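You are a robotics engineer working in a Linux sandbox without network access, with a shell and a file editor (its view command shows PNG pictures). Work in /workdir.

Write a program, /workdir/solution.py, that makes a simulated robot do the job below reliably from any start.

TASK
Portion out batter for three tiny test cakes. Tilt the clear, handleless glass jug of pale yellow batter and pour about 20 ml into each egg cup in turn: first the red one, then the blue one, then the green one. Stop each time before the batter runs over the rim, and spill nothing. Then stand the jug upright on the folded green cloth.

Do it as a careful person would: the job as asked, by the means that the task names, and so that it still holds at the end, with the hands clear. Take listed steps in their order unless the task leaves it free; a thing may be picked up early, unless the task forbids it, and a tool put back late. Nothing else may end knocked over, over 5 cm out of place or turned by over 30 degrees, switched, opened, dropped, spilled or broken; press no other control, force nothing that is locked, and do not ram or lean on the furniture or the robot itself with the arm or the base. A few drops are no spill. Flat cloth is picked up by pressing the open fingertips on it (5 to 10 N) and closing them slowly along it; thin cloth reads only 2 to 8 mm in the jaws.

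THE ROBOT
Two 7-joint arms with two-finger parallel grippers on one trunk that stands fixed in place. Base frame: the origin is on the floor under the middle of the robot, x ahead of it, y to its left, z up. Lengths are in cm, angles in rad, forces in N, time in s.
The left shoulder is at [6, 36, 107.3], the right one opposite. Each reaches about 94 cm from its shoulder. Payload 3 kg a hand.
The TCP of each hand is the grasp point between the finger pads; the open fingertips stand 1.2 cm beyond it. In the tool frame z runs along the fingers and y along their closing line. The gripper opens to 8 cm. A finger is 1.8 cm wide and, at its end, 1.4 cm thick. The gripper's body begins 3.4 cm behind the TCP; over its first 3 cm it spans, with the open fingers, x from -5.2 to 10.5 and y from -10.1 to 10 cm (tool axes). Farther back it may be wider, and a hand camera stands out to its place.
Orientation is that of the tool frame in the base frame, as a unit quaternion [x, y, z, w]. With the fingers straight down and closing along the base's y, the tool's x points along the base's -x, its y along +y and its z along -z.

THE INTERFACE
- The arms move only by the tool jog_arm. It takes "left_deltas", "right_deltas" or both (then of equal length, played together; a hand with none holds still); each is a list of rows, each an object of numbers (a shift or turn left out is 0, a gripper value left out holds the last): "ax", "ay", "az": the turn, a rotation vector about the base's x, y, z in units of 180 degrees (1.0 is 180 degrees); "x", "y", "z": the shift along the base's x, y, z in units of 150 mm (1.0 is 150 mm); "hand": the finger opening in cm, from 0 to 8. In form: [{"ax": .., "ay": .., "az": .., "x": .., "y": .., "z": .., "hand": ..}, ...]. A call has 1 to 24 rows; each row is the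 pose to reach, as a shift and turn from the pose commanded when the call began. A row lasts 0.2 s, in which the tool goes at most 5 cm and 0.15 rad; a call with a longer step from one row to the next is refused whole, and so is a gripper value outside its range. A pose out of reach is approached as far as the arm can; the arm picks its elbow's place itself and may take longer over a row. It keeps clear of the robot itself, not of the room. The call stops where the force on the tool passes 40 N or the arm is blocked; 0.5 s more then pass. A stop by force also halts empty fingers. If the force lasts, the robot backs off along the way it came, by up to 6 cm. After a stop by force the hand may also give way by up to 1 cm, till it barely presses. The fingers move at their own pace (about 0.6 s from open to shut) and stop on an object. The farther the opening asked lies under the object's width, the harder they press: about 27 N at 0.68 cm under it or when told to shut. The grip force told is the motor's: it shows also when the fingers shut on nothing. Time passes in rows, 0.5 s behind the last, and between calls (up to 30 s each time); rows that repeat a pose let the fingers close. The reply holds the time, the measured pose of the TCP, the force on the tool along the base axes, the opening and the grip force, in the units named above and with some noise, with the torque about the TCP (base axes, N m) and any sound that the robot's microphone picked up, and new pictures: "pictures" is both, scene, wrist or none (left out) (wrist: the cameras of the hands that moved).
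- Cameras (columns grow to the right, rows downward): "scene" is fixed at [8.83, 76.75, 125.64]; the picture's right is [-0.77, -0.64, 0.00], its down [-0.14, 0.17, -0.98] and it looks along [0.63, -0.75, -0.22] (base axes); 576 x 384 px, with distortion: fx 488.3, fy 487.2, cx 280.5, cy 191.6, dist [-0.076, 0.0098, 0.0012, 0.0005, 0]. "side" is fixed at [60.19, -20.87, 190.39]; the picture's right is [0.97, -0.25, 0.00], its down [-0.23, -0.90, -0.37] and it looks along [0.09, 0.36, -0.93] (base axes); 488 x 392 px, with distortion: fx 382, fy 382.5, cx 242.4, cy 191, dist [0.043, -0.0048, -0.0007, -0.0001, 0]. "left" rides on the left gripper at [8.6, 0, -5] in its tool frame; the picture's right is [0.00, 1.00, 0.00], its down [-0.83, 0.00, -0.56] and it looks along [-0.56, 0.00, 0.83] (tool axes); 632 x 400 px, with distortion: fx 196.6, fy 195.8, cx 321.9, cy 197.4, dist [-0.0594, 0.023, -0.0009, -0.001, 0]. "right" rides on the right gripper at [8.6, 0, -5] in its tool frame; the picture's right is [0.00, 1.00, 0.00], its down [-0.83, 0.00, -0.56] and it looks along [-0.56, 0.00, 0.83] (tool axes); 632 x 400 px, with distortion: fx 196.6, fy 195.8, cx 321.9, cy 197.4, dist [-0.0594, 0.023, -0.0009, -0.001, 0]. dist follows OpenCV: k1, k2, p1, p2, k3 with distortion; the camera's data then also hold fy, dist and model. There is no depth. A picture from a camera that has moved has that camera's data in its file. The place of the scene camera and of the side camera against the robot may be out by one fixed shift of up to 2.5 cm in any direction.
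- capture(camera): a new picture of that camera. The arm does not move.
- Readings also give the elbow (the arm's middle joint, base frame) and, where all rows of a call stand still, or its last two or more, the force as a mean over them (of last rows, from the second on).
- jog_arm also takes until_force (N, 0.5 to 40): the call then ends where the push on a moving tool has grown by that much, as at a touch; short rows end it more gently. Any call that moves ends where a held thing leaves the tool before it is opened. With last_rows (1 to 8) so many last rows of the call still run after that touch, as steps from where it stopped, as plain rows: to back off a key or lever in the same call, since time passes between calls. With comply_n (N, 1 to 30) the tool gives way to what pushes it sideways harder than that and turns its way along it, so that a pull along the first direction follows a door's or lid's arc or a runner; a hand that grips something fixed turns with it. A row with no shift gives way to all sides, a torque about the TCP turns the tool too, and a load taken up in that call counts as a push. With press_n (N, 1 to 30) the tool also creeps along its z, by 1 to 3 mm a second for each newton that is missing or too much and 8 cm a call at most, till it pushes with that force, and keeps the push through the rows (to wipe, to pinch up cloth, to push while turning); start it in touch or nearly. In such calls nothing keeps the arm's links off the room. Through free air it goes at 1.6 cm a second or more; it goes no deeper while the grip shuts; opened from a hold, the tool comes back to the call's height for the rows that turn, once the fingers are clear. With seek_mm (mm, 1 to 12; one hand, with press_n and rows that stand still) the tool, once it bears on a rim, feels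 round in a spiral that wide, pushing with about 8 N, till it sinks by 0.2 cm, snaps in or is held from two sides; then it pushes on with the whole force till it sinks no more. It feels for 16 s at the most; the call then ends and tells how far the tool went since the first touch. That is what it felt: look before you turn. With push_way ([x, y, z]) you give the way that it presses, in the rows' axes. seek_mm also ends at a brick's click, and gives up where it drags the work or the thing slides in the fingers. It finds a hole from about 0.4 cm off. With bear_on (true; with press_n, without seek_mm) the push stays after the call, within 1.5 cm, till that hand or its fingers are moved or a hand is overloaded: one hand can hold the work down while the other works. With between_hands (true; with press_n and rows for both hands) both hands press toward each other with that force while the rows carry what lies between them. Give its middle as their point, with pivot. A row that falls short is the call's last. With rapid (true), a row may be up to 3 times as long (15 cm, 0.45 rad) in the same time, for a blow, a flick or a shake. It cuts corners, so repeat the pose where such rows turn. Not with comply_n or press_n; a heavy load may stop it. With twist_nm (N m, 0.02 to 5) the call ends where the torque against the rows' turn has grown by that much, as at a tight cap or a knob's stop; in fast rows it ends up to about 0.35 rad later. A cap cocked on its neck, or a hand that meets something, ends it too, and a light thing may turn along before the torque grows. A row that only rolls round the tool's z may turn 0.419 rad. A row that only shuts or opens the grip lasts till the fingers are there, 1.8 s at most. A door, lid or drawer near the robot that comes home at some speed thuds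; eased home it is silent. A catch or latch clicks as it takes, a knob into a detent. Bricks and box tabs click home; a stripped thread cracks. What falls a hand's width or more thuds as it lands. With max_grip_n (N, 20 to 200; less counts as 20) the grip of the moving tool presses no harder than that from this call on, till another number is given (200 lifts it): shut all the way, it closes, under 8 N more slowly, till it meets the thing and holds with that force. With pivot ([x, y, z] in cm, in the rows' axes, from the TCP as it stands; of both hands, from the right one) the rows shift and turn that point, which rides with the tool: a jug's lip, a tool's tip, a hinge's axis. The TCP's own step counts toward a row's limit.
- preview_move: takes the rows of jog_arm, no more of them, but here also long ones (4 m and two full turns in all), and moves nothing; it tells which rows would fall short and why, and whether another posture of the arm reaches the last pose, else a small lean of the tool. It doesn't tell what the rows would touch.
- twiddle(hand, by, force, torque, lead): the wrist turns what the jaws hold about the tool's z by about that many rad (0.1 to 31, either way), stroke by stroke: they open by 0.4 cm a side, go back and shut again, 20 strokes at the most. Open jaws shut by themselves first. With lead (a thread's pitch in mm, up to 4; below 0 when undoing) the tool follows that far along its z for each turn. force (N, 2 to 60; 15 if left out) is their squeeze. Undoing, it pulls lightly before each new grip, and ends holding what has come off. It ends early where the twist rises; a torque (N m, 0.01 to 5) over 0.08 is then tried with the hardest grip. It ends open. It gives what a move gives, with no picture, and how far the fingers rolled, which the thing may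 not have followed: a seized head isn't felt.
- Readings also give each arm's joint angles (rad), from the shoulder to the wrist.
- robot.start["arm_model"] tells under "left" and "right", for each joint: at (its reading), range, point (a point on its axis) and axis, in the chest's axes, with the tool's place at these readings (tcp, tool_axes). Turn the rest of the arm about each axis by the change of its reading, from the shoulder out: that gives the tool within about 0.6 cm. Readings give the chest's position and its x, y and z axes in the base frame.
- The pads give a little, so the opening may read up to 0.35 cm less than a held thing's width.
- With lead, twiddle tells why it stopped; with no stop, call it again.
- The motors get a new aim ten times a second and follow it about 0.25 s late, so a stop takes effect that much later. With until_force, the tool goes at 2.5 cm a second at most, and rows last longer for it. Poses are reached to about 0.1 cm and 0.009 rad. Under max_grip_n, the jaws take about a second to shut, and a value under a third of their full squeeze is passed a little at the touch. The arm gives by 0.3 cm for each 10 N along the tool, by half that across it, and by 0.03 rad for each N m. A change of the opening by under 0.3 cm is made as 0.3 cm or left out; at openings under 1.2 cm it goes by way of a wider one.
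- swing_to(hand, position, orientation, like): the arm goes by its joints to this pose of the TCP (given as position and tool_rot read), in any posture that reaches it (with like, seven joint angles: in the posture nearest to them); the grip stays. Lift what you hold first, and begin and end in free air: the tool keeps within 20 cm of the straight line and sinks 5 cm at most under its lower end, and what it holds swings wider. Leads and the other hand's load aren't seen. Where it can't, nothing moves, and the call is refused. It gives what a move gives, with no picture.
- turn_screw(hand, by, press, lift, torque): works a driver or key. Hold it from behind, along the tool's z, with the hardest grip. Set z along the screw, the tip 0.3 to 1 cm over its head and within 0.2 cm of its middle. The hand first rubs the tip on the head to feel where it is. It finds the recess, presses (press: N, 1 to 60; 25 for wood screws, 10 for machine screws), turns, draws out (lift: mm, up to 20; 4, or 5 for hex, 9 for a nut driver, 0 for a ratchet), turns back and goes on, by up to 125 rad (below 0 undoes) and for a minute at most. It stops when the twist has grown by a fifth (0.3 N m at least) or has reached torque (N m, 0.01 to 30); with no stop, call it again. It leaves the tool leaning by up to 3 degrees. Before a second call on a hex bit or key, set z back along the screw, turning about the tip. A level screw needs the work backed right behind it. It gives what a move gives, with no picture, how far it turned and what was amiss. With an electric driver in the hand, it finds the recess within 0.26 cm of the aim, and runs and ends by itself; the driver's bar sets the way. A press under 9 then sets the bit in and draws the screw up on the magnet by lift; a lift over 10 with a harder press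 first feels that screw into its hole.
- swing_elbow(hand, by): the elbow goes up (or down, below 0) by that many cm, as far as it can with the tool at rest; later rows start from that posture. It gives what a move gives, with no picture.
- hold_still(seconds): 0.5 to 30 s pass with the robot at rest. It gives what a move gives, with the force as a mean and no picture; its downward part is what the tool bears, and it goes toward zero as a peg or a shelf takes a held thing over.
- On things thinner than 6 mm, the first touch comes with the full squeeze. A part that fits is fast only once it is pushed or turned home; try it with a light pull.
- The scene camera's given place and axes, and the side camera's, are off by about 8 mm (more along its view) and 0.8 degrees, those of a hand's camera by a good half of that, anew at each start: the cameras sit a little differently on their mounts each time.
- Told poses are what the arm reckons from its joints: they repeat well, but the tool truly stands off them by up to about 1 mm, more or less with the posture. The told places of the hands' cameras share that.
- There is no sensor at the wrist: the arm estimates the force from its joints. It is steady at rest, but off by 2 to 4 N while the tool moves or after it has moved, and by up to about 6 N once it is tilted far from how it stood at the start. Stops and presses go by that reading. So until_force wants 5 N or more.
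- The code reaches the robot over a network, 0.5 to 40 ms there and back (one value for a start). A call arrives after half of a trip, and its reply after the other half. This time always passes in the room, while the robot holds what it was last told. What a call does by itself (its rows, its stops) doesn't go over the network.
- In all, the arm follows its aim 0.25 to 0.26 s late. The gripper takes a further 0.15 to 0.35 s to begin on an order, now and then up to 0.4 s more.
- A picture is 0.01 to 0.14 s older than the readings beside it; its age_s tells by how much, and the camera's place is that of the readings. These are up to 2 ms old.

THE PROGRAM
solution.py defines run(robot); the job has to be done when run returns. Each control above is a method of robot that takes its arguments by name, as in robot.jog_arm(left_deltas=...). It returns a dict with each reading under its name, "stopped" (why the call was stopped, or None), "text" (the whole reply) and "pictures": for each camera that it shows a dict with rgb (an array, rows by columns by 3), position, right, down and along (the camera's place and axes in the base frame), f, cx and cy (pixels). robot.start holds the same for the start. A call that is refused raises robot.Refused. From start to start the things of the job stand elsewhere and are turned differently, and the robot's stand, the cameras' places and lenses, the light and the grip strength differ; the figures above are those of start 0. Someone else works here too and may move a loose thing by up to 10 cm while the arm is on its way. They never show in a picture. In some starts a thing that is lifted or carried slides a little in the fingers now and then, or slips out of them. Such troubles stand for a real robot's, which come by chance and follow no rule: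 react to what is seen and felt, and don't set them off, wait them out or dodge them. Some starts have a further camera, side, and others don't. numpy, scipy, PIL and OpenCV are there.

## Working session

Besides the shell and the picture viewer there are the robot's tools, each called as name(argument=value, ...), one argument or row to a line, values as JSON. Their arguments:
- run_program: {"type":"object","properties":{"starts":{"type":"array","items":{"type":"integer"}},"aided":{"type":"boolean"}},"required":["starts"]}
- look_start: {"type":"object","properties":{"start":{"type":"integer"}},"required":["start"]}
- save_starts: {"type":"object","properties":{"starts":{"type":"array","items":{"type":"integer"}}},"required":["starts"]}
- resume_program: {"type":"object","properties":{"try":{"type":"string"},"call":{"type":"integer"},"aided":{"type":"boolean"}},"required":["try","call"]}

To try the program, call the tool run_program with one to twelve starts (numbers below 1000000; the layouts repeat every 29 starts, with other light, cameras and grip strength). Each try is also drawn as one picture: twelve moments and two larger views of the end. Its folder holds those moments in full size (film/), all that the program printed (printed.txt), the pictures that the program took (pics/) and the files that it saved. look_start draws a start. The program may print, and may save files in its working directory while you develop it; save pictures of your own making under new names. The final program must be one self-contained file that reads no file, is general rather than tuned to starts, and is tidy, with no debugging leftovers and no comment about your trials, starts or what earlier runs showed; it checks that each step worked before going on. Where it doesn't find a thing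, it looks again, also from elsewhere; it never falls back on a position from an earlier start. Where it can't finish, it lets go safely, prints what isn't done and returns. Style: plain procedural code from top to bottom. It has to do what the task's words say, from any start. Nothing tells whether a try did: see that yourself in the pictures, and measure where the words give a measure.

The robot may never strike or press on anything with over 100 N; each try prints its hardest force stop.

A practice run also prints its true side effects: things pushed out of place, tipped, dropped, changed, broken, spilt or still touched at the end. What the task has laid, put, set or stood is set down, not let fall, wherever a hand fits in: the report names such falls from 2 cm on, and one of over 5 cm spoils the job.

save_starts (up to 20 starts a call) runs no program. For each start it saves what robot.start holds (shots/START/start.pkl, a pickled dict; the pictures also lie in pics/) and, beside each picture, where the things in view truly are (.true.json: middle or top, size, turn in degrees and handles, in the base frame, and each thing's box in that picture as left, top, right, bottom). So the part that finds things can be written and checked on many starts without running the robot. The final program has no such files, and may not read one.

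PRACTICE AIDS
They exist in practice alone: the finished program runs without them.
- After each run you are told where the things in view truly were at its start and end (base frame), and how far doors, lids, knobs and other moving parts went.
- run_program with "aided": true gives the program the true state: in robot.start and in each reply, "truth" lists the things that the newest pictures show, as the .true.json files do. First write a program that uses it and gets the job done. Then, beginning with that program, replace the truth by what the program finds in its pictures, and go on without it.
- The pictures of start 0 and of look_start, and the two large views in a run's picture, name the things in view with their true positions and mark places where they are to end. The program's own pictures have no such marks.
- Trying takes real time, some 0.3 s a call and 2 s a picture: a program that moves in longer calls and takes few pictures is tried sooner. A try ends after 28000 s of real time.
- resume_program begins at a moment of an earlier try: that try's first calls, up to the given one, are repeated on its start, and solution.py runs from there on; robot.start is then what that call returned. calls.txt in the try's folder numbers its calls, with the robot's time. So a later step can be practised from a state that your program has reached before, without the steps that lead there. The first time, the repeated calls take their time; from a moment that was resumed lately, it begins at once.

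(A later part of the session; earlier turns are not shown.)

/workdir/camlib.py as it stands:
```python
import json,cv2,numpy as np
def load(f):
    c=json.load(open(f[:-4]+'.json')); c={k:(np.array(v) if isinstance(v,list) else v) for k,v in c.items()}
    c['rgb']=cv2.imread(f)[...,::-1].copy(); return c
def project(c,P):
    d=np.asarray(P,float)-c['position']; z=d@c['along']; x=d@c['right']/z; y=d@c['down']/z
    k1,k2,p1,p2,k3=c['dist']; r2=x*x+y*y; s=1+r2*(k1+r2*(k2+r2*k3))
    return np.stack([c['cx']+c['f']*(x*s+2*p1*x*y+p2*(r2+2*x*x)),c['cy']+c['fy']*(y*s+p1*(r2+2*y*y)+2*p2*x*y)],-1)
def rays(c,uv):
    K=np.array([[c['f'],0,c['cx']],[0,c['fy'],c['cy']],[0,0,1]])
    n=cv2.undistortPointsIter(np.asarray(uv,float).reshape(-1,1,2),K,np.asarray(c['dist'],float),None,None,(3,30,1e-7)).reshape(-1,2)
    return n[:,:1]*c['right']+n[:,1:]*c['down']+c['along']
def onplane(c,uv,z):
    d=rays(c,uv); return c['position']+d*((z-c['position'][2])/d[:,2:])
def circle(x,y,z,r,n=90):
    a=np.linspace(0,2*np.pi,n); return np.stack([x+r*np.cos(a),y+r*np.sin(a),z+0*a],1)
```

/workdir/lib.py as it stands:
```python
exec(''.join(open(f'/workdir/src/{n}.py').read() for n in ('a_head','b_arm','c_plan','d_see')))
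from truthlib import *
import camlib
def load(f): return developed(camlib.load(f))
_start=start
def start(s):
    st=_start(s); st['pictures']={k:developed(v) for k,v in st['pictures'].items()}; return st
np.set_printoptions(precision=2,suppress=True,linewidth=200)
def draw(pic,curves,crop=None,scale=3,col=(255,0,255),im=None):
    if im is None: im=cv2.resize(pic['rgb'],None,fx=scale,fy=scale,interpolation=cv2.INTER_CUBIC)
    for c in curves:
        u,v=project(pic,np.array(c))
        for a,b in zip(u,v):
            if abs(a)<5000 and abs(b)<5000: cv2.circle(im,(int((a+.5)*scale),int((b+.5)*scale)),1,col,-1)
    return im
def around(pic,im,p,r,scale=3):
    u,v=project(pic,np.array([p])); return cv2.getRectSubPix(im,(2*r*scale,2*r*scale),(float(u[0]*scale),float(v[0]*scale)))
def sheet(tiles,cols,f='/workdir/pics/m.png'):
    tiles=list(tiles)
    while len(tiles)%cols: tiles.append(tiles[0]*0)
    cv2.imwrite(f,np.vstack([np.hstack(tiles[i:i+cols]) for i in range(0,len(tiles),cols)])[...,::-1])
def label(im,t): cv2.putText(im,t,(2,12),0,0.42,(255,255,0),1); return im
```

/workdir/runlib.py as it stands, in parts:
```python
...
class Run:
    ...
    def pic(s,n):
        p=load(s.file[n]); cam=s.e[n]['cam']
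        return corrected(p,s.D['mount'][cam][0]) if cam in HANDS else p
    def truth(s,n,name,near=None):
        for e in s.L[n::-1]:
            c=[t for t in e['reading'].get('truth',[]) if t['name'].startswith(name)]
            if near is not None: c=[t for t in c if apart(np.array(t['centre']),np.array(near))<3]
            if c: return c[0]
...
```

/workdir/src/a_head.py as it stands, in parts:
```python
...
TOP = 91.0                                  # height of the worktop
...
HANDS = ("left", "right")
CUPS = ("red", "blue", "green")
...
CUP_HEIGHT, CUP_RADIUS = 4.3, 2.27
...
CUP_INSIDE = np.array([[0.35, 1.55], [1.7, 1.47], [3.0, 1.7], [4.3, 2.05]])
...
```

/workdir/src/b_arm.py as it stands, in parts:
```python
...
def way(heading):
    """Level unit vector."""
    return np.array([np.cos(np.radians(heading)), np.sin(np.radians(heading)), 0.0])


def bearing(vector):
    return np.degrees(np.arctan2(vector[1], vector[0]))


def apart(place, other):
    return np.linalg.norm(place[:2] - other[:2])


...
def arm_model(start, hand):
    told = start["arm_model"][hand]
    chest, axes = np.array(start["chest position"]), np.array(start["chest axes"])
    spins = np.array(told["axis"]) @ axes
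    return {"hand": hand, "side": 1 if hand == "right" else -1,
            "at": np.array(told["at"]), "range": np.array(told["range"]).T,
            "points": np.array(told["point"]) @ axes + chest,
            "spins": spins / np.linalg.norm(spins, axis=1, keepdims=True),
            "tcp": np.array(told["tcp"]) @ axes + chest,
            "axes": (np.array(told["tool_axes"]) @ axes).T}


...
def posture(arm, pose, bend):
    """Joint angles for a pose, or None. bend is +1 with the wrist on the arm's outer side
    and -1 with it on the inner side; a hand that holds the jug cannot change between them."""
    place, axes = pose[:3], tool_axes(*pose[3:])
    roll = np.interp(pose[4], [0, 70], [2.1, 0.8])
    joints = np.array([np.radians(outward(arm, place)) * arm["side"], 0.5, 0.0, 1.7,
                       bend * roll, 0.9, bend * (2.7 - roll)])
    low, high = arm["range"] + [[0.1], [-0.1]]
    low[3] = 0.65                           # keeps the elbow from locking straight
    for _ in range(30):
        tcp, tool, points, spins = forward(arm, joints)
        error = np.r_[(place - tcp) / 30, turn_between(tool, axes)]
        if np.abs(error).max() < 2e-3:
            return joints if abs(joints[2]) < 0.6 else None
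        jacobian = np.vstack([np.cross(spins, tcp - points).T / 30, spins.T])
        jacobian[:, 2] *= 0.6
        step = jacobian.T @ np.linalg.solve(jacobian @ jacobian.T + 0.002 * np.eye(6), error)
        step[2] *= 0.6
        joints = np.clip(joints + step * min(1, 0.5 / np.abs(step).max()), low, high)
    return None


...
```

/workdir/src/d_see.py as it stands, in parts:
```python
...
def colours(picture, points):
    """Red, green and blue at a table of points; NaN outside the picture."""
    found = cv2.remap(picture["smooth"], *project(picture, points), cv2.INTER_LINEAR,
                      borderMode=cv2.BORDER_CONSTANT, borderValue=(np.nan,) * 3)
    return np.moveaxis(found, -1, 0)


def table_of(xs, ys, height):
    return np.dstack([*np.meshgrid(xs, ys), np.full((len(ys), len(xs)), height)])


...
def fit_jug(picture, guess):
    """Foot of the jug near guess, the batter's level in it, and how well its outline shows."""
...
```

```bash
cd /workdir; cat study.py; sed -i 's/    low\[3\] = 0.65                           # keeps the elbow from locking straight/    low[[3, 5]] = 0.65, 0.4                 # a straight elbow or wrist lets the arm wander/' src/b_arm.py; grep -n "low\[" src/b_arm.py; nproc; time python3 study.py 2>&1 | cut -c1-250
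```

```text
from lib import *
for s in range(29):
    st=start(s); th=truth(s); arms={h:arm_model(st,h) for h in ('left','right')}
    t0=time.time()
    def f(h,p):
        o=[]
        for b in (1,-1):
            g=plan_grip(arms[h],b,p,th)
            if g: o.append(f'{b:+d}:{g[1]:.0f}({g[0]:.1f})')
        return ' '.join(o)
    cl=th['cloth']+UP*1.7
    print(s,'R grip',f('right',th['jug']),'| L grip',f('left',th['jug']),'| R cloth',f('right',cl),'| L cloth',f('left',cl))
    tk=[('left',b) for b in (1,-1) if plan_grip(arms['left'],b,cl,th)]
    for b in (1,-1):
        o=[]
        for n in CUPS:
            p=plan_pour(arms,b,n,th)
            if p:
                cam=p['watch'][:3]+tool_axes(*p['watch'][3:])@CAMERA-th[n]
                o.append(f"{n} c{p['cost']:.0f} h{p['heading']:.0f} r{p['rise']} d{np.hypot(*cam[:2]):.0f} f{bearing(cam)-p['heading']:.0f}")
            else: o.append(n+' NONE')
        t1=time.time()
        print('    ',b,' | '.join(o),f'{time.time()-t0:.1f}s spot',plan_spot(arms,('right',b),tk,th),f'{time.time()-t1:.1f}s')
for h in arms:
    for b in (1,-1): print(h,b,posture(arms[h],park_pose(arms[h],b),b))
68:    low[[3, 5]] = 0.65, 0.4                 # a straight elbow or wrist lets the arm wander
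2
0 R grip +1:100(1.6) -1:-2(3.0) | L grip +1:-57(3.0) -1:25(3.0) | R cloth  | L cloth -1:43(3.0)
     1 red c14 h81 r0.0 d13 f39 | blue c14 h79 r0.0 d13 f41 | green c14 h67 r0.0 d13 f38 1.3s spot [66.7 24.  91. ] 0.3s
     -1 red c13 h-2 r0.0 d13 f62 | blue c28 h-12 r0.0 d22 f102 | green c21 h-24 r0.0 d16 f84 2.7s spot [66.7 12.  91. ] 0.2s
1 R grip +1:85(0.4) -1:-27(2.8) | L grip +1:-75(3.0) -1:-8(1.2) | R cloth  | L cloth -1:45(3.0)
     1 red c15 h70 r0.0 d13 f35 | blue c14 h67 r0.0 d13 f38 | green c16 h52 r0.0 d16 f53 1.2s spot [63.7  8.  91. ] 0.2s
     -1 red c17 h-21 r0.0 d16 f81 | blue c31 h-24 r0.0 d22 f114 | green c26 h-39 r0.0 d19 f99 2.6s spot [63.7 -4.  91. ] 0.1s
2 R grip +1:66(2.8) -1:-11(0.7) | L grip +1:-58(3.0) -1:59(1.4) | R cloth  | L cloth -1:50(3.0)
     1 red c14 h94 r0.0 d13 f41 | blue c16 h80 r0.0 d13 f40 | green c14 h61 r0.0 d13 f44 1.2s spot [ 63.4 -12.   91. ] 0.2s
     -1 red c13 h3 r0.0 d13 f57 | blue c30 h-19 r0.0 d22 f109 | green c22 h-22 r0.0 d19 f97 2.4s spot [ 63.4 -16.   91. ] 0.1s
3 R grip -1:-33(2.5) | L grip +1:-50(1.5) -1:17(0.7) | R cloth +1:84(3.0) -1:7(2.9) | L cloth -1:33(3.0)
     1 red c14 h80 r0.0 d13 f40 | blue c15 h79 r0.0 d13 f26 | green c14 h62 r0.0 d13 f43 1.1s spot [80.8 12.  91. ] 0.6s
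     -1 red c15 h-3 r0.0 d13 f63 | blue c31 h-12 r0.0 d22 f102 | green c23 h-29 r0.0 d19 f89 2.8s spot [64.8  8.  91. ] 0.2s
4 R grip +1:95(2.2) | L grip +1:-99(1.3) -1:43(0.2) | R cloth  | L cloth -1:41(3.0)
     1 red c15 h89 r0.0 d13 f31 | blue c13 h72 r0.0 d13 f48 | green c13 h56 r0.0 d13 f49 1.3s spot [ 63.5 -20.   91. ] 0.1s
     -1 red c13 h-2 r0.0 d13 f62 | blue c30 h-19 r0.0 d22 f109 | green c27 h-27 r0.0 d22 f102 2.6s spot [ 63.5 -20.   91. ] 0.1s
5 R grip +1:107(0.1) -1:-15(2.9) | L grip +1:-64(2.9) -1:-2(1.4) | R cloth +1:83(3.0) -1:6(2.9) | L cloth -1:32(3.0)
     1 red c18 h77 r0.0 d13 f43 | blue c14 h77 r0.0 d13 f43 | green c17 h66 r0.0 d16 f39 1.1s spot [79.4  8.  91. ] 0.4s
     -1 red c13 h-6 r0.0 d13 f66 | blue c28 h-14 r0.0 d22 f104 | green c18 h-17 r0.0 d16 f77 2.5s spot [67.4  4.  91. ] 0.1s
6 R grip +1:61(2.7) -1:-6(3.0) | L grip +1:-71(3.0) -1:11(3.0) | R cloth  | L cloth -1:41(3.0)
     1 red c14 h68 r0.0 d13 f37 | blue c13 h71 r0.0 d13 f49 | green c16 h53 r0.0 d16 f52 1.3s spot [65.  8. 91.] 0.3s
     -1 red c20 h-23 r0.0 d16 f83 | blue c30 h-20 r0.0 d22 f110 | green c28 h-30 r0.0 d22 f105 2.8s spot [65. -8. 91.] 0.1s
7 R grip +1:56(0.4) -1:-11(3.0) | L grip +1:-68(3.0) -1:9(2.9) | R cloth  | L cloth -1:43(3.0)
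     1 red c16 h81 r0.0 d13 f39 | blue c16 h66 r0.0 d16 f54 | green c14 h65 r0.0 d13 f40 1.0s spot [63.7  8.  91. ] 0.2s
     -1 red c16 h-10 r0.0 d13 f70 | blue c48 h-17 r3.0 d19 f107 | green c19 h-26 r0.0 d16 f86 2.4s spot [63.7  0.  91. ] 0.1s
8 R grip +1:96(0.6) -1:-6(3.0) | L grip +1:-72(3.0) -1:10(3.0) | R cloth +1:92(3.0) -1:10(3.0) | L cloth +1:-27(0.7) -1:40(3.0)
     1 red c15 h76 r0.0 d13 f29 | blue c14 h69 r0.0 d13 f36 | green c16 h59 r0.0 d16 f46 1.1s spot [59.8 12.  91. ] 0.4s
     -1 red c15 h-15 r0.0 d13 f75 | blue c33 h-22 r0.0 d22 f112 | green c24 h-32 r0.0 d19 f92 2.4s spot [59.8  0.  91. ] 0.2s
9 R grip +1:78(1.2) -1:-4(3.0) | L grip +1:-63(3.0) -1:19(3.0) | R cloth  | L cloth -1:46(3.0)
     1 red c14 h76 r0.0 d13 f44 | blue c15 h72 r0.0 d13 f33 | green c16 h57 r0.0 d16 f48 1.3s spot [70.8 20.  91. ] 0.3s
     -1 red c15 h-7 r0.0 d13 f67 | blue c30 h-19 r0.0 d22 f109 | green c26 h-26 r0.0 d19 f101 2.8s spot [ 70.8 -20.   91. ] 0.1s
10 R grip +1:68(1.9) -1:-4(3.0) | L grip +1:-62(3.0) -1:20(3.0) | R cloth  | L cloth +1:-25(0.8) -1:42(3.0)
     1 red c17 h74 r0.0 d13 f46 | blue c41 h87 r3.0 d16 f18 | green c16 h57 r0.0 d16 f48 1.0s spot [66.2 16.  91. ] 0.4s
     -1 red c24 h-17 r0.0 d19 f92 | blue c27 h-20 r0.0 d22 f110 | green c30 h-34 r0.0 d22 f109 2.3s spot [66.2  0.  91. ] 0.2s
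11 R grip +1:108(2.5) -1:1(3.0) | L grip +1:-64(3.0) -1:18(3.0) | R cloth  | L cloth -1:34(3.0)
     1 red c35 h77 r3.0 d13 f43 | blue c13 h67 r0.0 d13 f53 | green c14 h65 r0.0 d13 f40 1.0s spot [60.8 12.  91. ] 0.2s
     -1 red c15 h-14 r0.0 d13 f74 | blue c25 h-16 r0.0 d19 f106 | green c19 h-26 r0.0 d16 f86 2.2s spot [60.8  0.  91. ] 0.1s
12 R grip +1:82(2.7) -1:-40(0.1) | L grip +1:-64(0.6) -1:23(0.7) | R cloth +1:107(2.1) -1:5(3.0) | L cloth +1:-35(2.7) -1:32(3.0)
     1 red c14 h91 r0.0 d13 f44 | blue c13 h73 r0.0 d13 f47 | green c14 h66 r0.0 d13 f39 1.1s spot [77.7  4.  91. ] 0.9s
     -1 red c15 h8 r0.0 d13 f67 | blue c31 h-18 r0.0 d22 f108 | green c22 h-25 r0.0 d19 f85 3.0s spot [65.7 -8.  91. ] 0.2s
13 R grip +1:99(2.5) -1:-8(3.0) | L grip +1:-47(1.6) -1:20(3.0) | R cloth  | L cloth -1:33(3.0)
     1 red c30 h113 r1.5 d13 f7 | blue c16 h71 r0.0 d16 f49 | green c17 h62 r0.0 d16 f43 1.2s spot [80.3  8.  91. ] 0.4s
     -1 red c16 h-10 r0.0 d13 f70 | blue c34 h-20 r0.0 d22 f110 | green c22 h-21 r0.0 d19 f96 2.7s spot [72.3  0.  91. ] 0.1s
14 R grip +1:72(3.0) -1:-45(0.1) | L grip +1:-100(2.3) -1:52(0.8) | R cloth  | L cloth -1:43(3.0)
     1 red c14 h91 r0.0 d13 f44 | blue c13 h74 r0.0 d13 f46 | green c14 h61 r0.0 d13 f44 1.2s spot [64.2 -4.  91. ] 0.2s
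     -1 red c13 h0 r0.0 d13 f60 | blue c29 h-17 r0.0 d22 f107 | green c23 h-30 r0.0 d19 f90 2.4s spot [ 64.2 -16.   91. ] 0.1s
15 R grip +1:105(0.2) -1:-17(2.8) | L grip +1:-62(2.9) -1:0(1.1) | R cloth +1:73(2.8) -1:6(2.8) | L cloth -1:33(3.0)
     1 red c14 h81 r0.0 d13 f39 | blue c47 h73 r4.5 d16 f47 | green c16 h58 r0.0 d13 f32 1.2s spot [ 66.2 -16.   91. ] 0.3s
     -1 red c13 h-2 r0.0 d13 f62 | blue c29 h-18 r0.0 d22 f108 | green c26 h-25 r0.0 d19 f100 2.6s spot [66.2  8.  91. ] 0.2s
16 R grip +1:73(0.7) -1:-29(2.6) | L grip +1:-65(3.0) -1:17(0.7) | R cloth  | L cloth -1:50(3.0)
     1 red c14 h82 r0.0 d13 f38 | blue c15 h73 r0.0 d13 f32 | green c17 h64 r0.0 d13 f11 1.1s spot [64.8 20.  91. ] 0.2s
     -1 red c13 h-1 r0.0 d13 f61 | blue c51 h-18 r3.0 d22 f108 | green c24 h-27 r0.0 d19 f102 2.4s spot [64.8 12.  91. ] 0.1s
17 R grip +1:80(0.5) -1:-17(2.9) | L grip +1:-55(2.7) -1:-3(1.3) | R cloth +1:87(3.0) -1:5(3.0) | L cloth +1:-35(2.3) -1:32(3.0)
     1 red c16 h76 r0.0 d13 f44 | blue c14 h62 r0.0 d13 f43 | green c17 h61 r0.0 d16 f44 1.1s spot [72.1  8.  91. ] 0.5s
     -1 red c15 h-15 r0.0 d13 f75 | blue c30 h-21 r0.0 d22 f111 | green c23 h-30 r0.0 d19 f90 2.6s spot [64.1  0.  91. ] 0.1s
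18 R grip +1:94(0.5) -1:-3(3.0) | L grip -1:7(2.0) | R cloth +1:66(2.9) | L cloth -1:13(2.8)
     1 red c14 h84 r0.0 d13 f36 | blue c13 h75 r0.0 d13 f45 | green c17 h64 r0.0 d13 f11 1.2s spot [78. -4. 91.] 0.3s
     -1 red c16 h1 r0.0 d13 f74 | blue NONE | green c22 h-27 r0.0 d19 f87 2.9s spot [66. 12. 91.] 0.4s
19 R grip +1:88(0.6) -1:-9(3.0) | L grip +1:-64(3.0) -1:13(2.9) | R cloth  | L cloth -1:36(3.0)
     1 red c14 h75 r0.0 d13 f45 | blue c15 h71 r0.0 d13 f34 | green c17 h60 r0.0 d16 f45 1.1s spot [68.1 16.  91. ] 0.2s
     -1 red c15 h-8 r0.0 d13 f68 | blue c30 h-20 r0.0 d22 f110 | green c23 h-31 r0.0 d19 f91 2.4s spot [68.1  4.  91. ] 0.1s
20 R grip +1:113(2.4) -1:1(3.0) | L grip +1:-60(3.0) -1:22(3.0) | R cloth  | L cloth -1:46(3.0)
     1 red c14 h79 r0.0 d13 f41 | blue c14 h78 r0.0 d13 f42 | green c17 h67 r0.0 d16 f38 1.1s spot [65.9 16.  91. ] 0.2s
     -1 red c13 h-4 r0.0 d13 f64 | blue c28 h-13 r0.0 d22 f103 | green c18 h-16 r0.0 d16 f76 2.3s spot [65.9  8.  91. ] 0.1s
21 R grip +1:75(0.7) -1:-42(2.4) | L grip +1:-55(2.8) -1:12(0.6) | R cloth  | L cloth -1:29(3.0)
     1 red c14 h80 r0.0 d13 f40 | blue c13 h69 r0.0 d13 f51 | green c13 h58 r0.0 d13 f47 1.2s spot [ 69.8 -16.   91. ] 0.9s
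     -1 red c15 h-3 r0.0 d13 f63 | blue c31 h-22 r0.0 d22 f112 | green c26 h-25 r0.0 d19 f100 3.2s spot [ 69.8 -20.   91. ] 0.1s
22 R grip +1:97(1.4) -1:-10(3.0) | L grip -1:12(3.0) | R cloth +1:83(3.0) -1:1(3.0) | L cloth +1:-43(2.7) -1:24(3.0)
     1 red c44 h71 r4.5 d13 f34 | blue c13 h73 r0.0 d13 f47 | green c14 h63 r0.0 d13 f42 1.0s spot [77.9  4.  91. ] 0.6s
     -1 red c17 h-20 r0.0 d16 f80 | blue c33 h-18 r0.0 d22 f108 | green c25 h-28 r0.0 d19 f88 2.5s spot [65.9 -4.  91. ] 0.2s
23 R grip +1:75(0.6) -1:-2(3.0) | L grip +1:-56(2.9) -1:21(3.0) | R cloth  | L cloth +1:-28(2.6) -1:39(3.0)
     1 red c14 h81 r0.0 d13 f39 | blue c15 h74 r0.0 d13 f31 | green c14 h61 r0.0 d13 f44 1.2s spot [81. 16. 91.] 0.7s
     -1 red c14 h-2 r0.0 d13 f62 | blue c29 h-17 r0.0 d22 f107 | green c22 h-22 r0.0 d19 f97 3.0s spot [69. 12. 91.] 0.2s
24 R grip +1:106(-0.1) -1:-6(3.0) | L grip +1:-68(3.0) -1:9(2.9) | R cloth  | L cloth +1:-23(0.5) -1:44(3.0)
     1 red c23 h118 r0.0 d13 f2 | blue c15 h70 r0.0 d13 f35 | green c17 h70 r0.0 d13 f20 0.9s spot [63.8 20.7 91. ] 0.4s
     -1 red c14 h-13 r0.0 d13 f73 | blue c35 h-21 r0.0 d22 f111 | green c17 h-21 r0.0 d16 f81 2.1s spot [63.8  4.7 91. ] 0.2s
25 R grip -1:-11(2.9) | L grip +1:-65(3.0) -1:2(1.5) | R cloth  | L cloth +1:-36(2.8) -1:41(3.0)
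     1 red c14 h81 r0.0 d13 f39 | blue c15 h73 r0.0 d13 f32 | green c17 h63 r0.0 d16 f42 1.1s spot [76.6 20.  91. ] 1.1s
     -1 red c13 h-2 r0.0 d13 f62 | blue c29 h-18 r0.0 d22 f108 | green c22 h-28 r0.0 d19 f88 3.2s spot [68.6  8.  91. ] 0.1s
26 R grip +1:93(1.4) -1:-4(3.0) | L grip +1:-67(3.0) -1:15(3.0) | R cloth  | L cloth +1:-24(0.5) -1:43(3.0)
     1 red c31 h118 r1.5 d13 f2 | blue c14 h76 r0.0 d13 f44 | green c17 h67 r0.0 d16 f38 0.9s spot [58.8 12.  91. ] 0.3s
     -1 red c14 h-13 r0.0 d13 f73 | blue c28 h-15 r0.0 d22 f105 | green c18 h-24 r0.0 d16 f84 1.9s spot [58.8  0.  91. ] 0.1s
27 R grip +1:95(0.4) -1:-2(3.0) | L grip +1:-68(3.0) -1:4(2.8) | R cloth  | L cloth +1:-17(1.8) -1:50(3.0)
     1 red c14 h83 r0.0 d13 f37 | blue c13 h68 r0.0 d13 f52 | green c17 h63 r0.0 d13 f12 1.0s spot [58.1 16.  91. ] 0.3s
     -1 red c13 h-8 r0.0 d13 f68 | blue c28 h-15 r0.0 d22 f105 | green c22 h-28 r0.0 d19 f88 2.1s spot [58.1  8.  91. ] 0.2s
28 R grip +1:75(1.0) -1:-17(0.6) | L grip +1:-61(1.6) -1:46(0.1) | R cloth +1:67(2.7) -1:10(2.8) | L cloth -1:29(3.0)
     1 red c14 h85 r0.0 d13 f35 | blue c14 h66 r0.0 d13 f39 | green c17 h67 r0.0 d16 f38 0.8s spot [70.4 -8.  91. ] 0.4s
     -1 red c13 h-6 r0.0 d13 f66 | blue c28 h-17 r0.0 d19 f107 | green c19 h-24 r0.0 d16 f84 2.0s spot [58.4  8.  91. ] 0.1s
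left 1 [-0.24 -0.54 -0.05  2.53  1.44  0.85  1.3 ]
left -1 [ 0.07 -0.54  0.05  2.54 -1.44  0.85 -1.3 ]
right 1 [-0.23 -0.54 -0.05  2.53  1.44  0.85  1.3 ]
right -1 [ 0.07 -0.54  0.05  2.53 -1.44  0.85 -1.3 ]
real	1m18.769s
user	1m18.812s
sys	0m0.100s
```

```bash
cd /workdir; cat > t8.py <<'E'
from lib import *
out=[]
for s in range(40):
    st=start(s); th=truth(s); o=[]
    for h in HANDS:
        p,l,sh=fit_jug(st['pictures'][h],th['jug'])
        if sh>0.6: o.append(l)
    out.append(np.round(np.mean(o),1) if o else np.nan)
print(np.array(out)); print(np.sort(out))
exec(open('runlib.py').read())
R=Run('008_start0')
p=R.pic(8)
for r in range(150,300,8): print(r,p['smooth'][r,[270,300,320,345]].round().astype(int).tolist())
E
python3 t8.py; cat truthlib.py | head -30
```

```text
[7.8 7.7 6.8 5.6 7.2 7.4 6.9 6.9 6.  6.7 6.2 6.3 6.2 5.7 6.5 7.4 6.9 6.8 5.8 5.6 6.2 6.4 7.2 6.9 6.  6.6 4.6 6.5 5.7 5.9 7.5 7.4 7.1 6.8 6.3 6.7 7.1 6.3 4.4 7.6]
[4.4 4.6 5.6 5.6 5.7 5.7 5.8 5.9 6.  6.  6.2 6.2 6.2 6.3 6.3 6.3 6.4 6.5 6.5 6.6 6.7 6.7 6.8 6.8 6.8 6.9 6.9 6.9 6.9 7.1 7.1 7.2 7.2 7.4 7.4 7.4 7.5 7.6 7.7 7.8]
150 [[102, 107, 107], [81, 81, 77], [107, 113, 112], [161, 168, 168]]
158 [[114, 120, 120], [97, 90, 75], [218, 196, 161], [181, 189, 186]]
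166 [[115, 125, 124], [283, 255, 232], [283, 255, 232], [283, 256, 232]]
174 [[160, 158, 136], [270, 255, 232], [272, 255, 232], [276, 256, 232]]
182 [[250, 242, 216], [261, 251, 226], [265, 255, 230], [268, 255, 231]]
190 [[205, 193, 159], [258, 250, 223], [263, 252, 227], [263, 252, 228]]
198 [[246, 237, 213], [256, 247, 220], [263, 252, 226], [262, 252, 225]]
206 [[241, 234, 210], [256, 247, 221], [259, 249, 223], [257, 247, 222]]
214 [[216, 211, 189], [255, 245, 219], [258, 247, 220], [252, 243, 217]]
222 [[186, 182, 161], [251, 241, 214], [252, 242, 215], [248, 238, 212]]
230 [[102, 94, 75], [240, 230, 200], [239, 227, 196], [236, 226, 195]]
238 [[61, 59, 53], [235, 226, 197], [231, 221, 187], [234, 226, 198]]
246 [[76, 76, 76], [101, 90, 63], [159, 148, 117], [99, 86, 60]]
254 [[94, 94, 96], [93, 82, 59], [96, 86, 61], [92, 81, 62]]
262 [[84, 84, 85], [77, 67, 51], [90, 80, 60], [108, 98, 86]]
270 [[75, 75, 76], [91, 81, 72], [114, 100, 78], [92, 83, 73]]
278 [[57, 57, 58], [86, 79, 71], [78, 72, 67], [83, 73, 65]]
286 [[54, 53, 54], [37, 36, 36], [78, 70, 60], [26, 25, 24]]
294 [[51, 50, 50], [26, 24, 21], [18, 16, 13], [31, 31, 29]]
import json,glob,pickle,numpy as np
def truth(s):
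    T={}
    for f in glob.glob(f'shots/{s}/pics/*.true.json'):
        for t in json.load(open(f))['things']:
            T[(t['name'],tuple(t['centre']))]=t
    cups=[np.array([*t['centre'][:2],91.]) for k,t in T.items() if k[0]=='egg cup']
    th=dict(zip(('red','blue','green'),cups))
    for k,t in T.items():
        if k[0].startswith('jug'): th['jug']=np.array([*t['centre'][:2],91.])
        if k[0].startswith('folded'): th['cloth']=np.array([*t['centre'][:2],91.])
    return th
def start(s): return pickle.load(open(f'shots/{s}/start.pkl','rb'))
```

```bash
cd /workdir; cat > t9.py <<'E'
exec(open('runlib.py').read())
import sys
import matplotlib; matplotlib.use('Agg'); import matplotlib.pyplot as plt
def prof(picture,name,cup):
    eye = picture["position"]
    heights = np.arange(0.6, CUP_HEIGHT, 0.03)
    angles = np.radians(bearing(cup - eye) + np.linspace(-55, 55, 23))[:, None]
    radii = np.interp(heights, *CUP_INSIDE.T)
    wall = cup + np.dstack([radii * np.cos(angles), radii * np.sin(angles), heights + 0 * angles])
    at_rim = eye + (wall - eye) * (TOP + CUP_HEIGHT - eye[2]) / (wall[..., 2:] - eye[2])
    at_rim = at_rim[..., :2] - cup[:2]
    hidden = (np.linalg.norm(at_rim, axis=2) > 1.75) & (at_rim @ (eye - cup)[:2] > 0)
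    red, green, blue = colours(picture, wall)
    pale, own = {"red": (green, red), "blue": (red, blue), "green": (red, green)}[name]
    shown = (~hidden).sum(axis=0) >= 9
    return heights[shown], *(np.nanpercentile(np.where(hidden, np.nan, values)[:, shown], 35, axis=0) for values in (pale / (own + 10), pale))
runs=sys.argv[1:]
fig,ax=plt.subplots(len(runs),3,figsize=(15,3.2*len(runs)),squeeze=False)
for i,r in enumerate(runs):
    R=Run(r)
    for e in [e for e in R.caps if e['cam']=='left' and e['hold'] and e['hold'][0]=='right' and e['pose']['left'][2]<112][::3]:
        p=R.pic(e['n']); name=min(CUPS,key=lambda k:apart(e['things'][k],e['pose']['right'][:3]+way(e['pose']['right'][3])*7))
        h,ra,li=prof(p,name,e['things'][name]); ax[i,CUPS.index(name)].plot(h,ra,lw=.7); ax[i,CUPS.index(name)].set_title(r+name); ax[i,CUPS.index(name)].grid(True)
plt.tight_layout(); plt.savefig('pics/m.png',dpi=80)
E
python3 t9.py 008_start1 008_start3 008_start4
```

```text
Traceback (most recent call last):
  File "/workdir/t9.py", line 3, in <module>
    import matplotlib; matplotlib.use('Agg'); import matplotlib.pyplot as plt
    ^^^^^^^^^^^^^^^^^
ModuleNotFoundError: No module named 'matplotlib'
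```

View /workdir/pics/m.png

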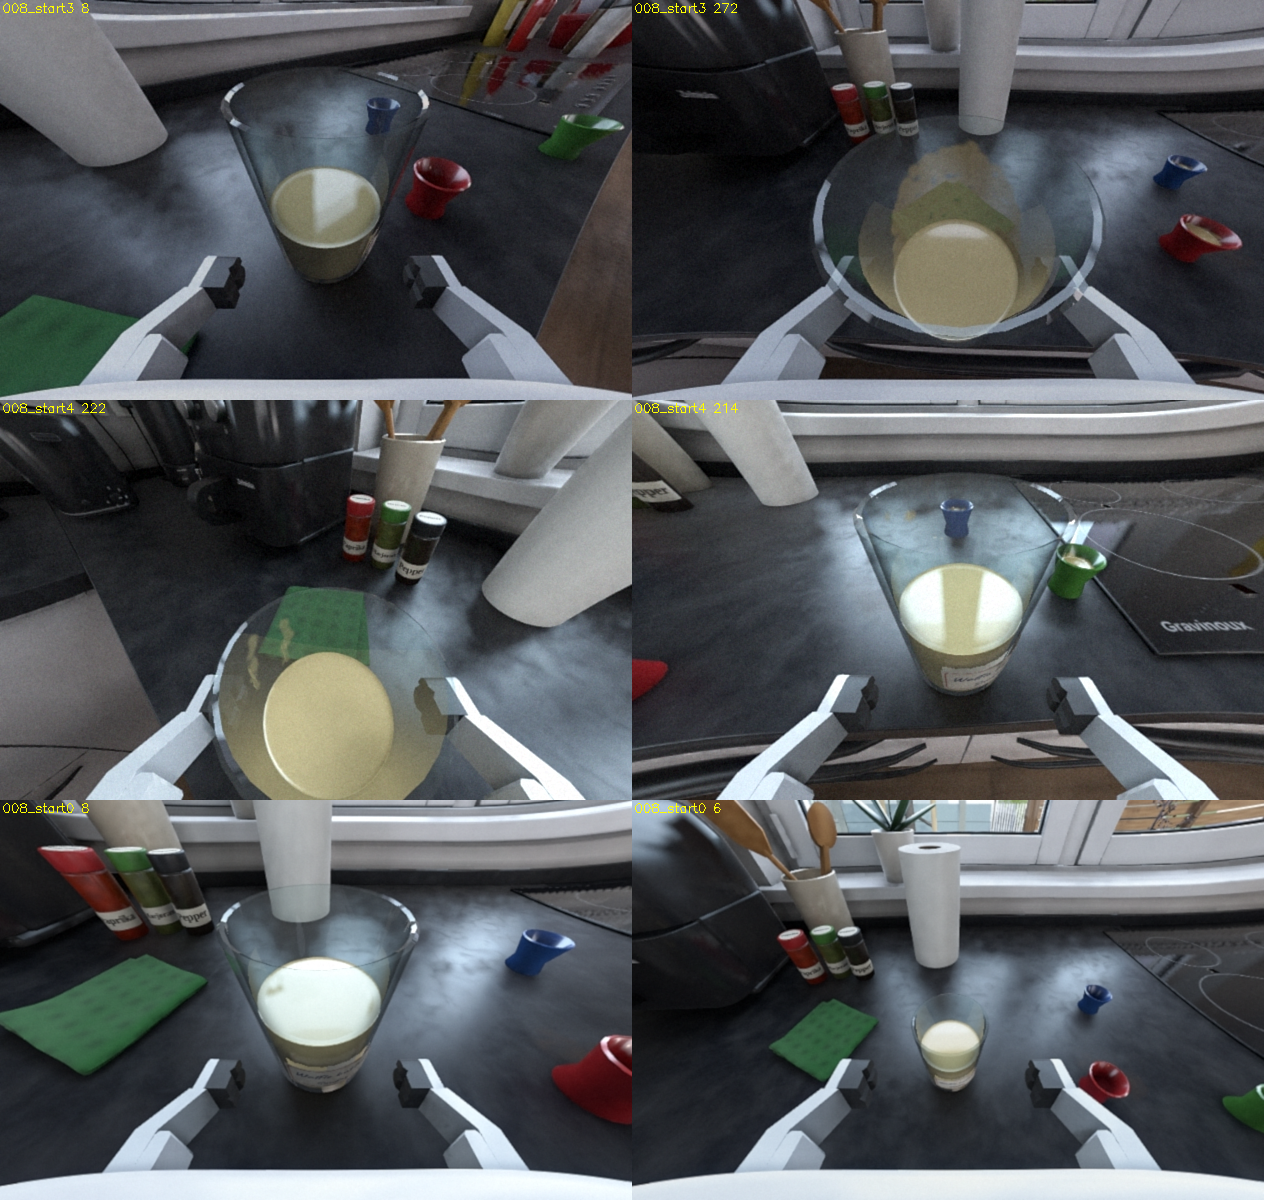

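```bash
cd /workdir; python3 - <<'E'
s=open('t9.py').read()
s=s.replace("import matplotlib; matplotlib.use('Agg'); import matplotlib.pyplot as plt\n","")
s=s[:s.index('fig,ax')]+'''
T=[]
for r in runs:
    R=Run(r); ims=[np.full((220,380,3),255,np.uint8) for _ in CUPS]
    for im,n in zip(ims,CUPS):
        for y in np.arange(0,1.4,0.2): cv2.line(im,(0,int(210-y*150)),(380,int(210-y*150)),(200,200,200)); cv2.putText(im,f'{y:.1f}',(0,int(210-y*150)),0,.35,(0,0,0))
        for x in range(5): cv2.line(im,(x*85,0),(x*85,220),(200,200,200))
        cv2.putText(im,r+n,(200,12),0,.4,(0,0,0))
    for e in [e for e in R.caps if e['cam']=='left' and e['hold'] and e['hold'][0]=='right' and e['pose']['left'][2]<112][::3]:
        p=R.pic(e['n']); name=min(CUPS,key=lambda k:apart(e['things'][k],e['pose']['right'][:3]+way(e['pose']['right'][3])*7))
        h,ra,li=prof(p,name,e['things'][name])
        cv2.polylines(ims[CUPS.index(name)],[np.int32(np.c_[h*85,210-ra*150])],False,np.random.randint(0,200,3).tolist(),1,cv2.LINE_AA)
    T+=ims
sheet(T,3)
'''
open('t9.py','w').write(s)
E
python3 t9.py 008_start1 008_start3 008_start4
```

```text
(no output)
```

View /workdir/pics/m.png

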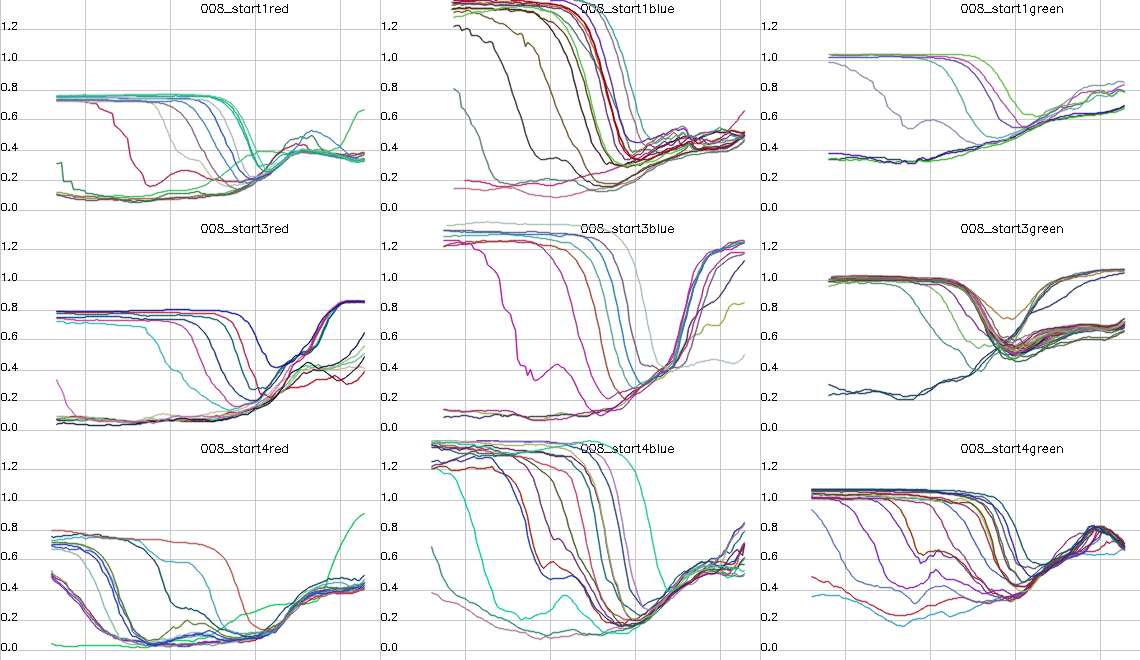

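```bash
cd /workdir; python3 - <<'E'
exec(open('runlib.py').read())
def bal(f):
    p=camlib.load(f); p['smooth']=np.float32(p['rgb'])
    w=colours(p,table_of(np.arange(62, 92), np.arange(-38, 46), TOP))+3
    return np.nanmedian(w/w.mean(axis=0),axis=(1,2)).round(2).tolist(), int(np.nanmedian(w))
for r in ('008_start0','008_start1','008_start3','008_start4'):
    R=Run(r)
    for h in HANDS:
        c=[e['n'] for e in R.caps if e['cam']==h]; c=c[:3]+c[3::max(1,len(c)//4)]
        print(r,h,[bal(R.file[n]) for n in c[:7]])
E
```

```text
008_start0 left [([0.8999999761581421, 0.9900000095367432, 1.1100000143051147], 124), ([0.9100000262260437, 0.9900000095367432, 1.100000023841858], 75), ([0.9100000262260437, 0.9900000095367432, 1.100000023841858], 78), ([0.9100000262260437, 0.9900000095367432, 1.100000023841858], 78), ([0.9100000262260437, 0.9900000095367432, 1.100000023841858], 75), ([0.9100000262260437, 0.9900000095367432, 1.100000023841858], 72), ([0.9100000262260437, 0.9900000095367432, 1.100000023841858], 71)]
008_start0 right [([0.8999999761581421, 1.0, 1.100000023841858], 98), ([0.8999999761581421, 0.9900000095367432, 1.1100000143051147], 75), ([0.8999999761581421, 1.0, 1.100000023841858], 85), ([0.8999999761581421, 1.0, 1.1100000143051147], 129), ([0.8999999761581421, 1.0, 1.1100000143051147], 117), ([0.8999999761581421, 1.0, 1.100000023841858], 131), ([0.8999999761581421, 1.0, 1.1100000143051147], 125)]
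008_start1 left [([0.9200000166893005, 0.9900000095367432, 1.090000033378601], 131), ([0.9399999976158142, 0.9800000190734863, 1.0700000524520874], 65), ([0.9399999976158142, 0.9800000190734863, 1.0700000524520874], 64), ([0.9399999976158142, 0.9800000190734863, 1.0700000524520874], 61), ([0.9399999976158142, 0.9800000190734863, 1.0700000524520874], 63), ([0.949999988079071, 0.9900000095367432, 1.0700000524520874], 56), ([0.949999988079071, 0.9900000095367432, 1.059999942779541], 58)]
008_start1 right [([0.9200000166893005, 0.9800000190734863, 1.100000023841858], 73), ([0.9100000262260437, 0.9800000190734863, 1.1100000143051147], 86), ([0.9200000166893005, 0.9900000095367432, 1.100000023841858], 74)]
008_start3 left [([0.8899999856948853, 0.9900000095367432, 1.1200000047683716], 67), ([0.9200000166893005, 0.9800000190734863, 1.1100000143051147], 46), ([0.9200000166893005, 0.9800000190734863, 1.1100000143051147], 46), ([0.9200000166893005, 0.9800000190734863, 1.1100000143051147], 53), ([0.9399999976158142, 0.9900000095367432, 1.0800000429153442], 69), ([0.8999999761581421, 0.9800000190734863, 1.1200000047683716], 62), ([0.8999999761581421, 0.9800000190734863, 1.1200000047683716], 65)]
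008_start3 right [([0.8999999761581421, 0.9800000190734863, 1.1100000143051147], 64), ([0.9100000262260437, 0.9800000190734863, 1.1200000047683716], 60), ([0.9100000262260437, 0.9800000190734863, 1.1100000143051147], 58), ([0.9200000166893005, 0.9900000095367432, 1.100000023841858], 81), ([0.8999999761581421, 0.9900000095367432, 1.1100000143051147], 74), ([0.8999999761581421, 0.9900000095367432, 1.1100000143051147], 84), ([0.8999999761581421, 0.9900000095367432, 1.1100000143051147], 87)]
008_start4 left [([0.8999999761581421, 1.0, 1.100000023841858], 100), ([0.8999999761581421, 1.0, 1.090000033378601], 109), ([0.9100000262260437, 1.0099999904632568, 1.090000033378601], 130), ([0.9100000262260437, 1.0099999904632568, 1.090000033378601], 133), ([0.9100000262260437, 1.0099999904632568, 1.090000033378601], 131), ([0.9300000071525574, 1.0, 1.0700000524520874], 63), ([0.8999999761581421, 1.0, 1.100000023841858], 130)]
008_start4 right [([0.8999999761581421, 1.0, 1.100000023841858], 89), ([0.9200000166893005, 0.9900000095367432, 1.0800000429153442], 48), ([0.9300000071525574, 1.0, 1.059999942779541], 69), ([0.9200000166893005, 0.9900000095367432, 1.0800000429153442], 51), ([0.9300000071525574, 1.0, 1.059999942779541], 68)]
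```

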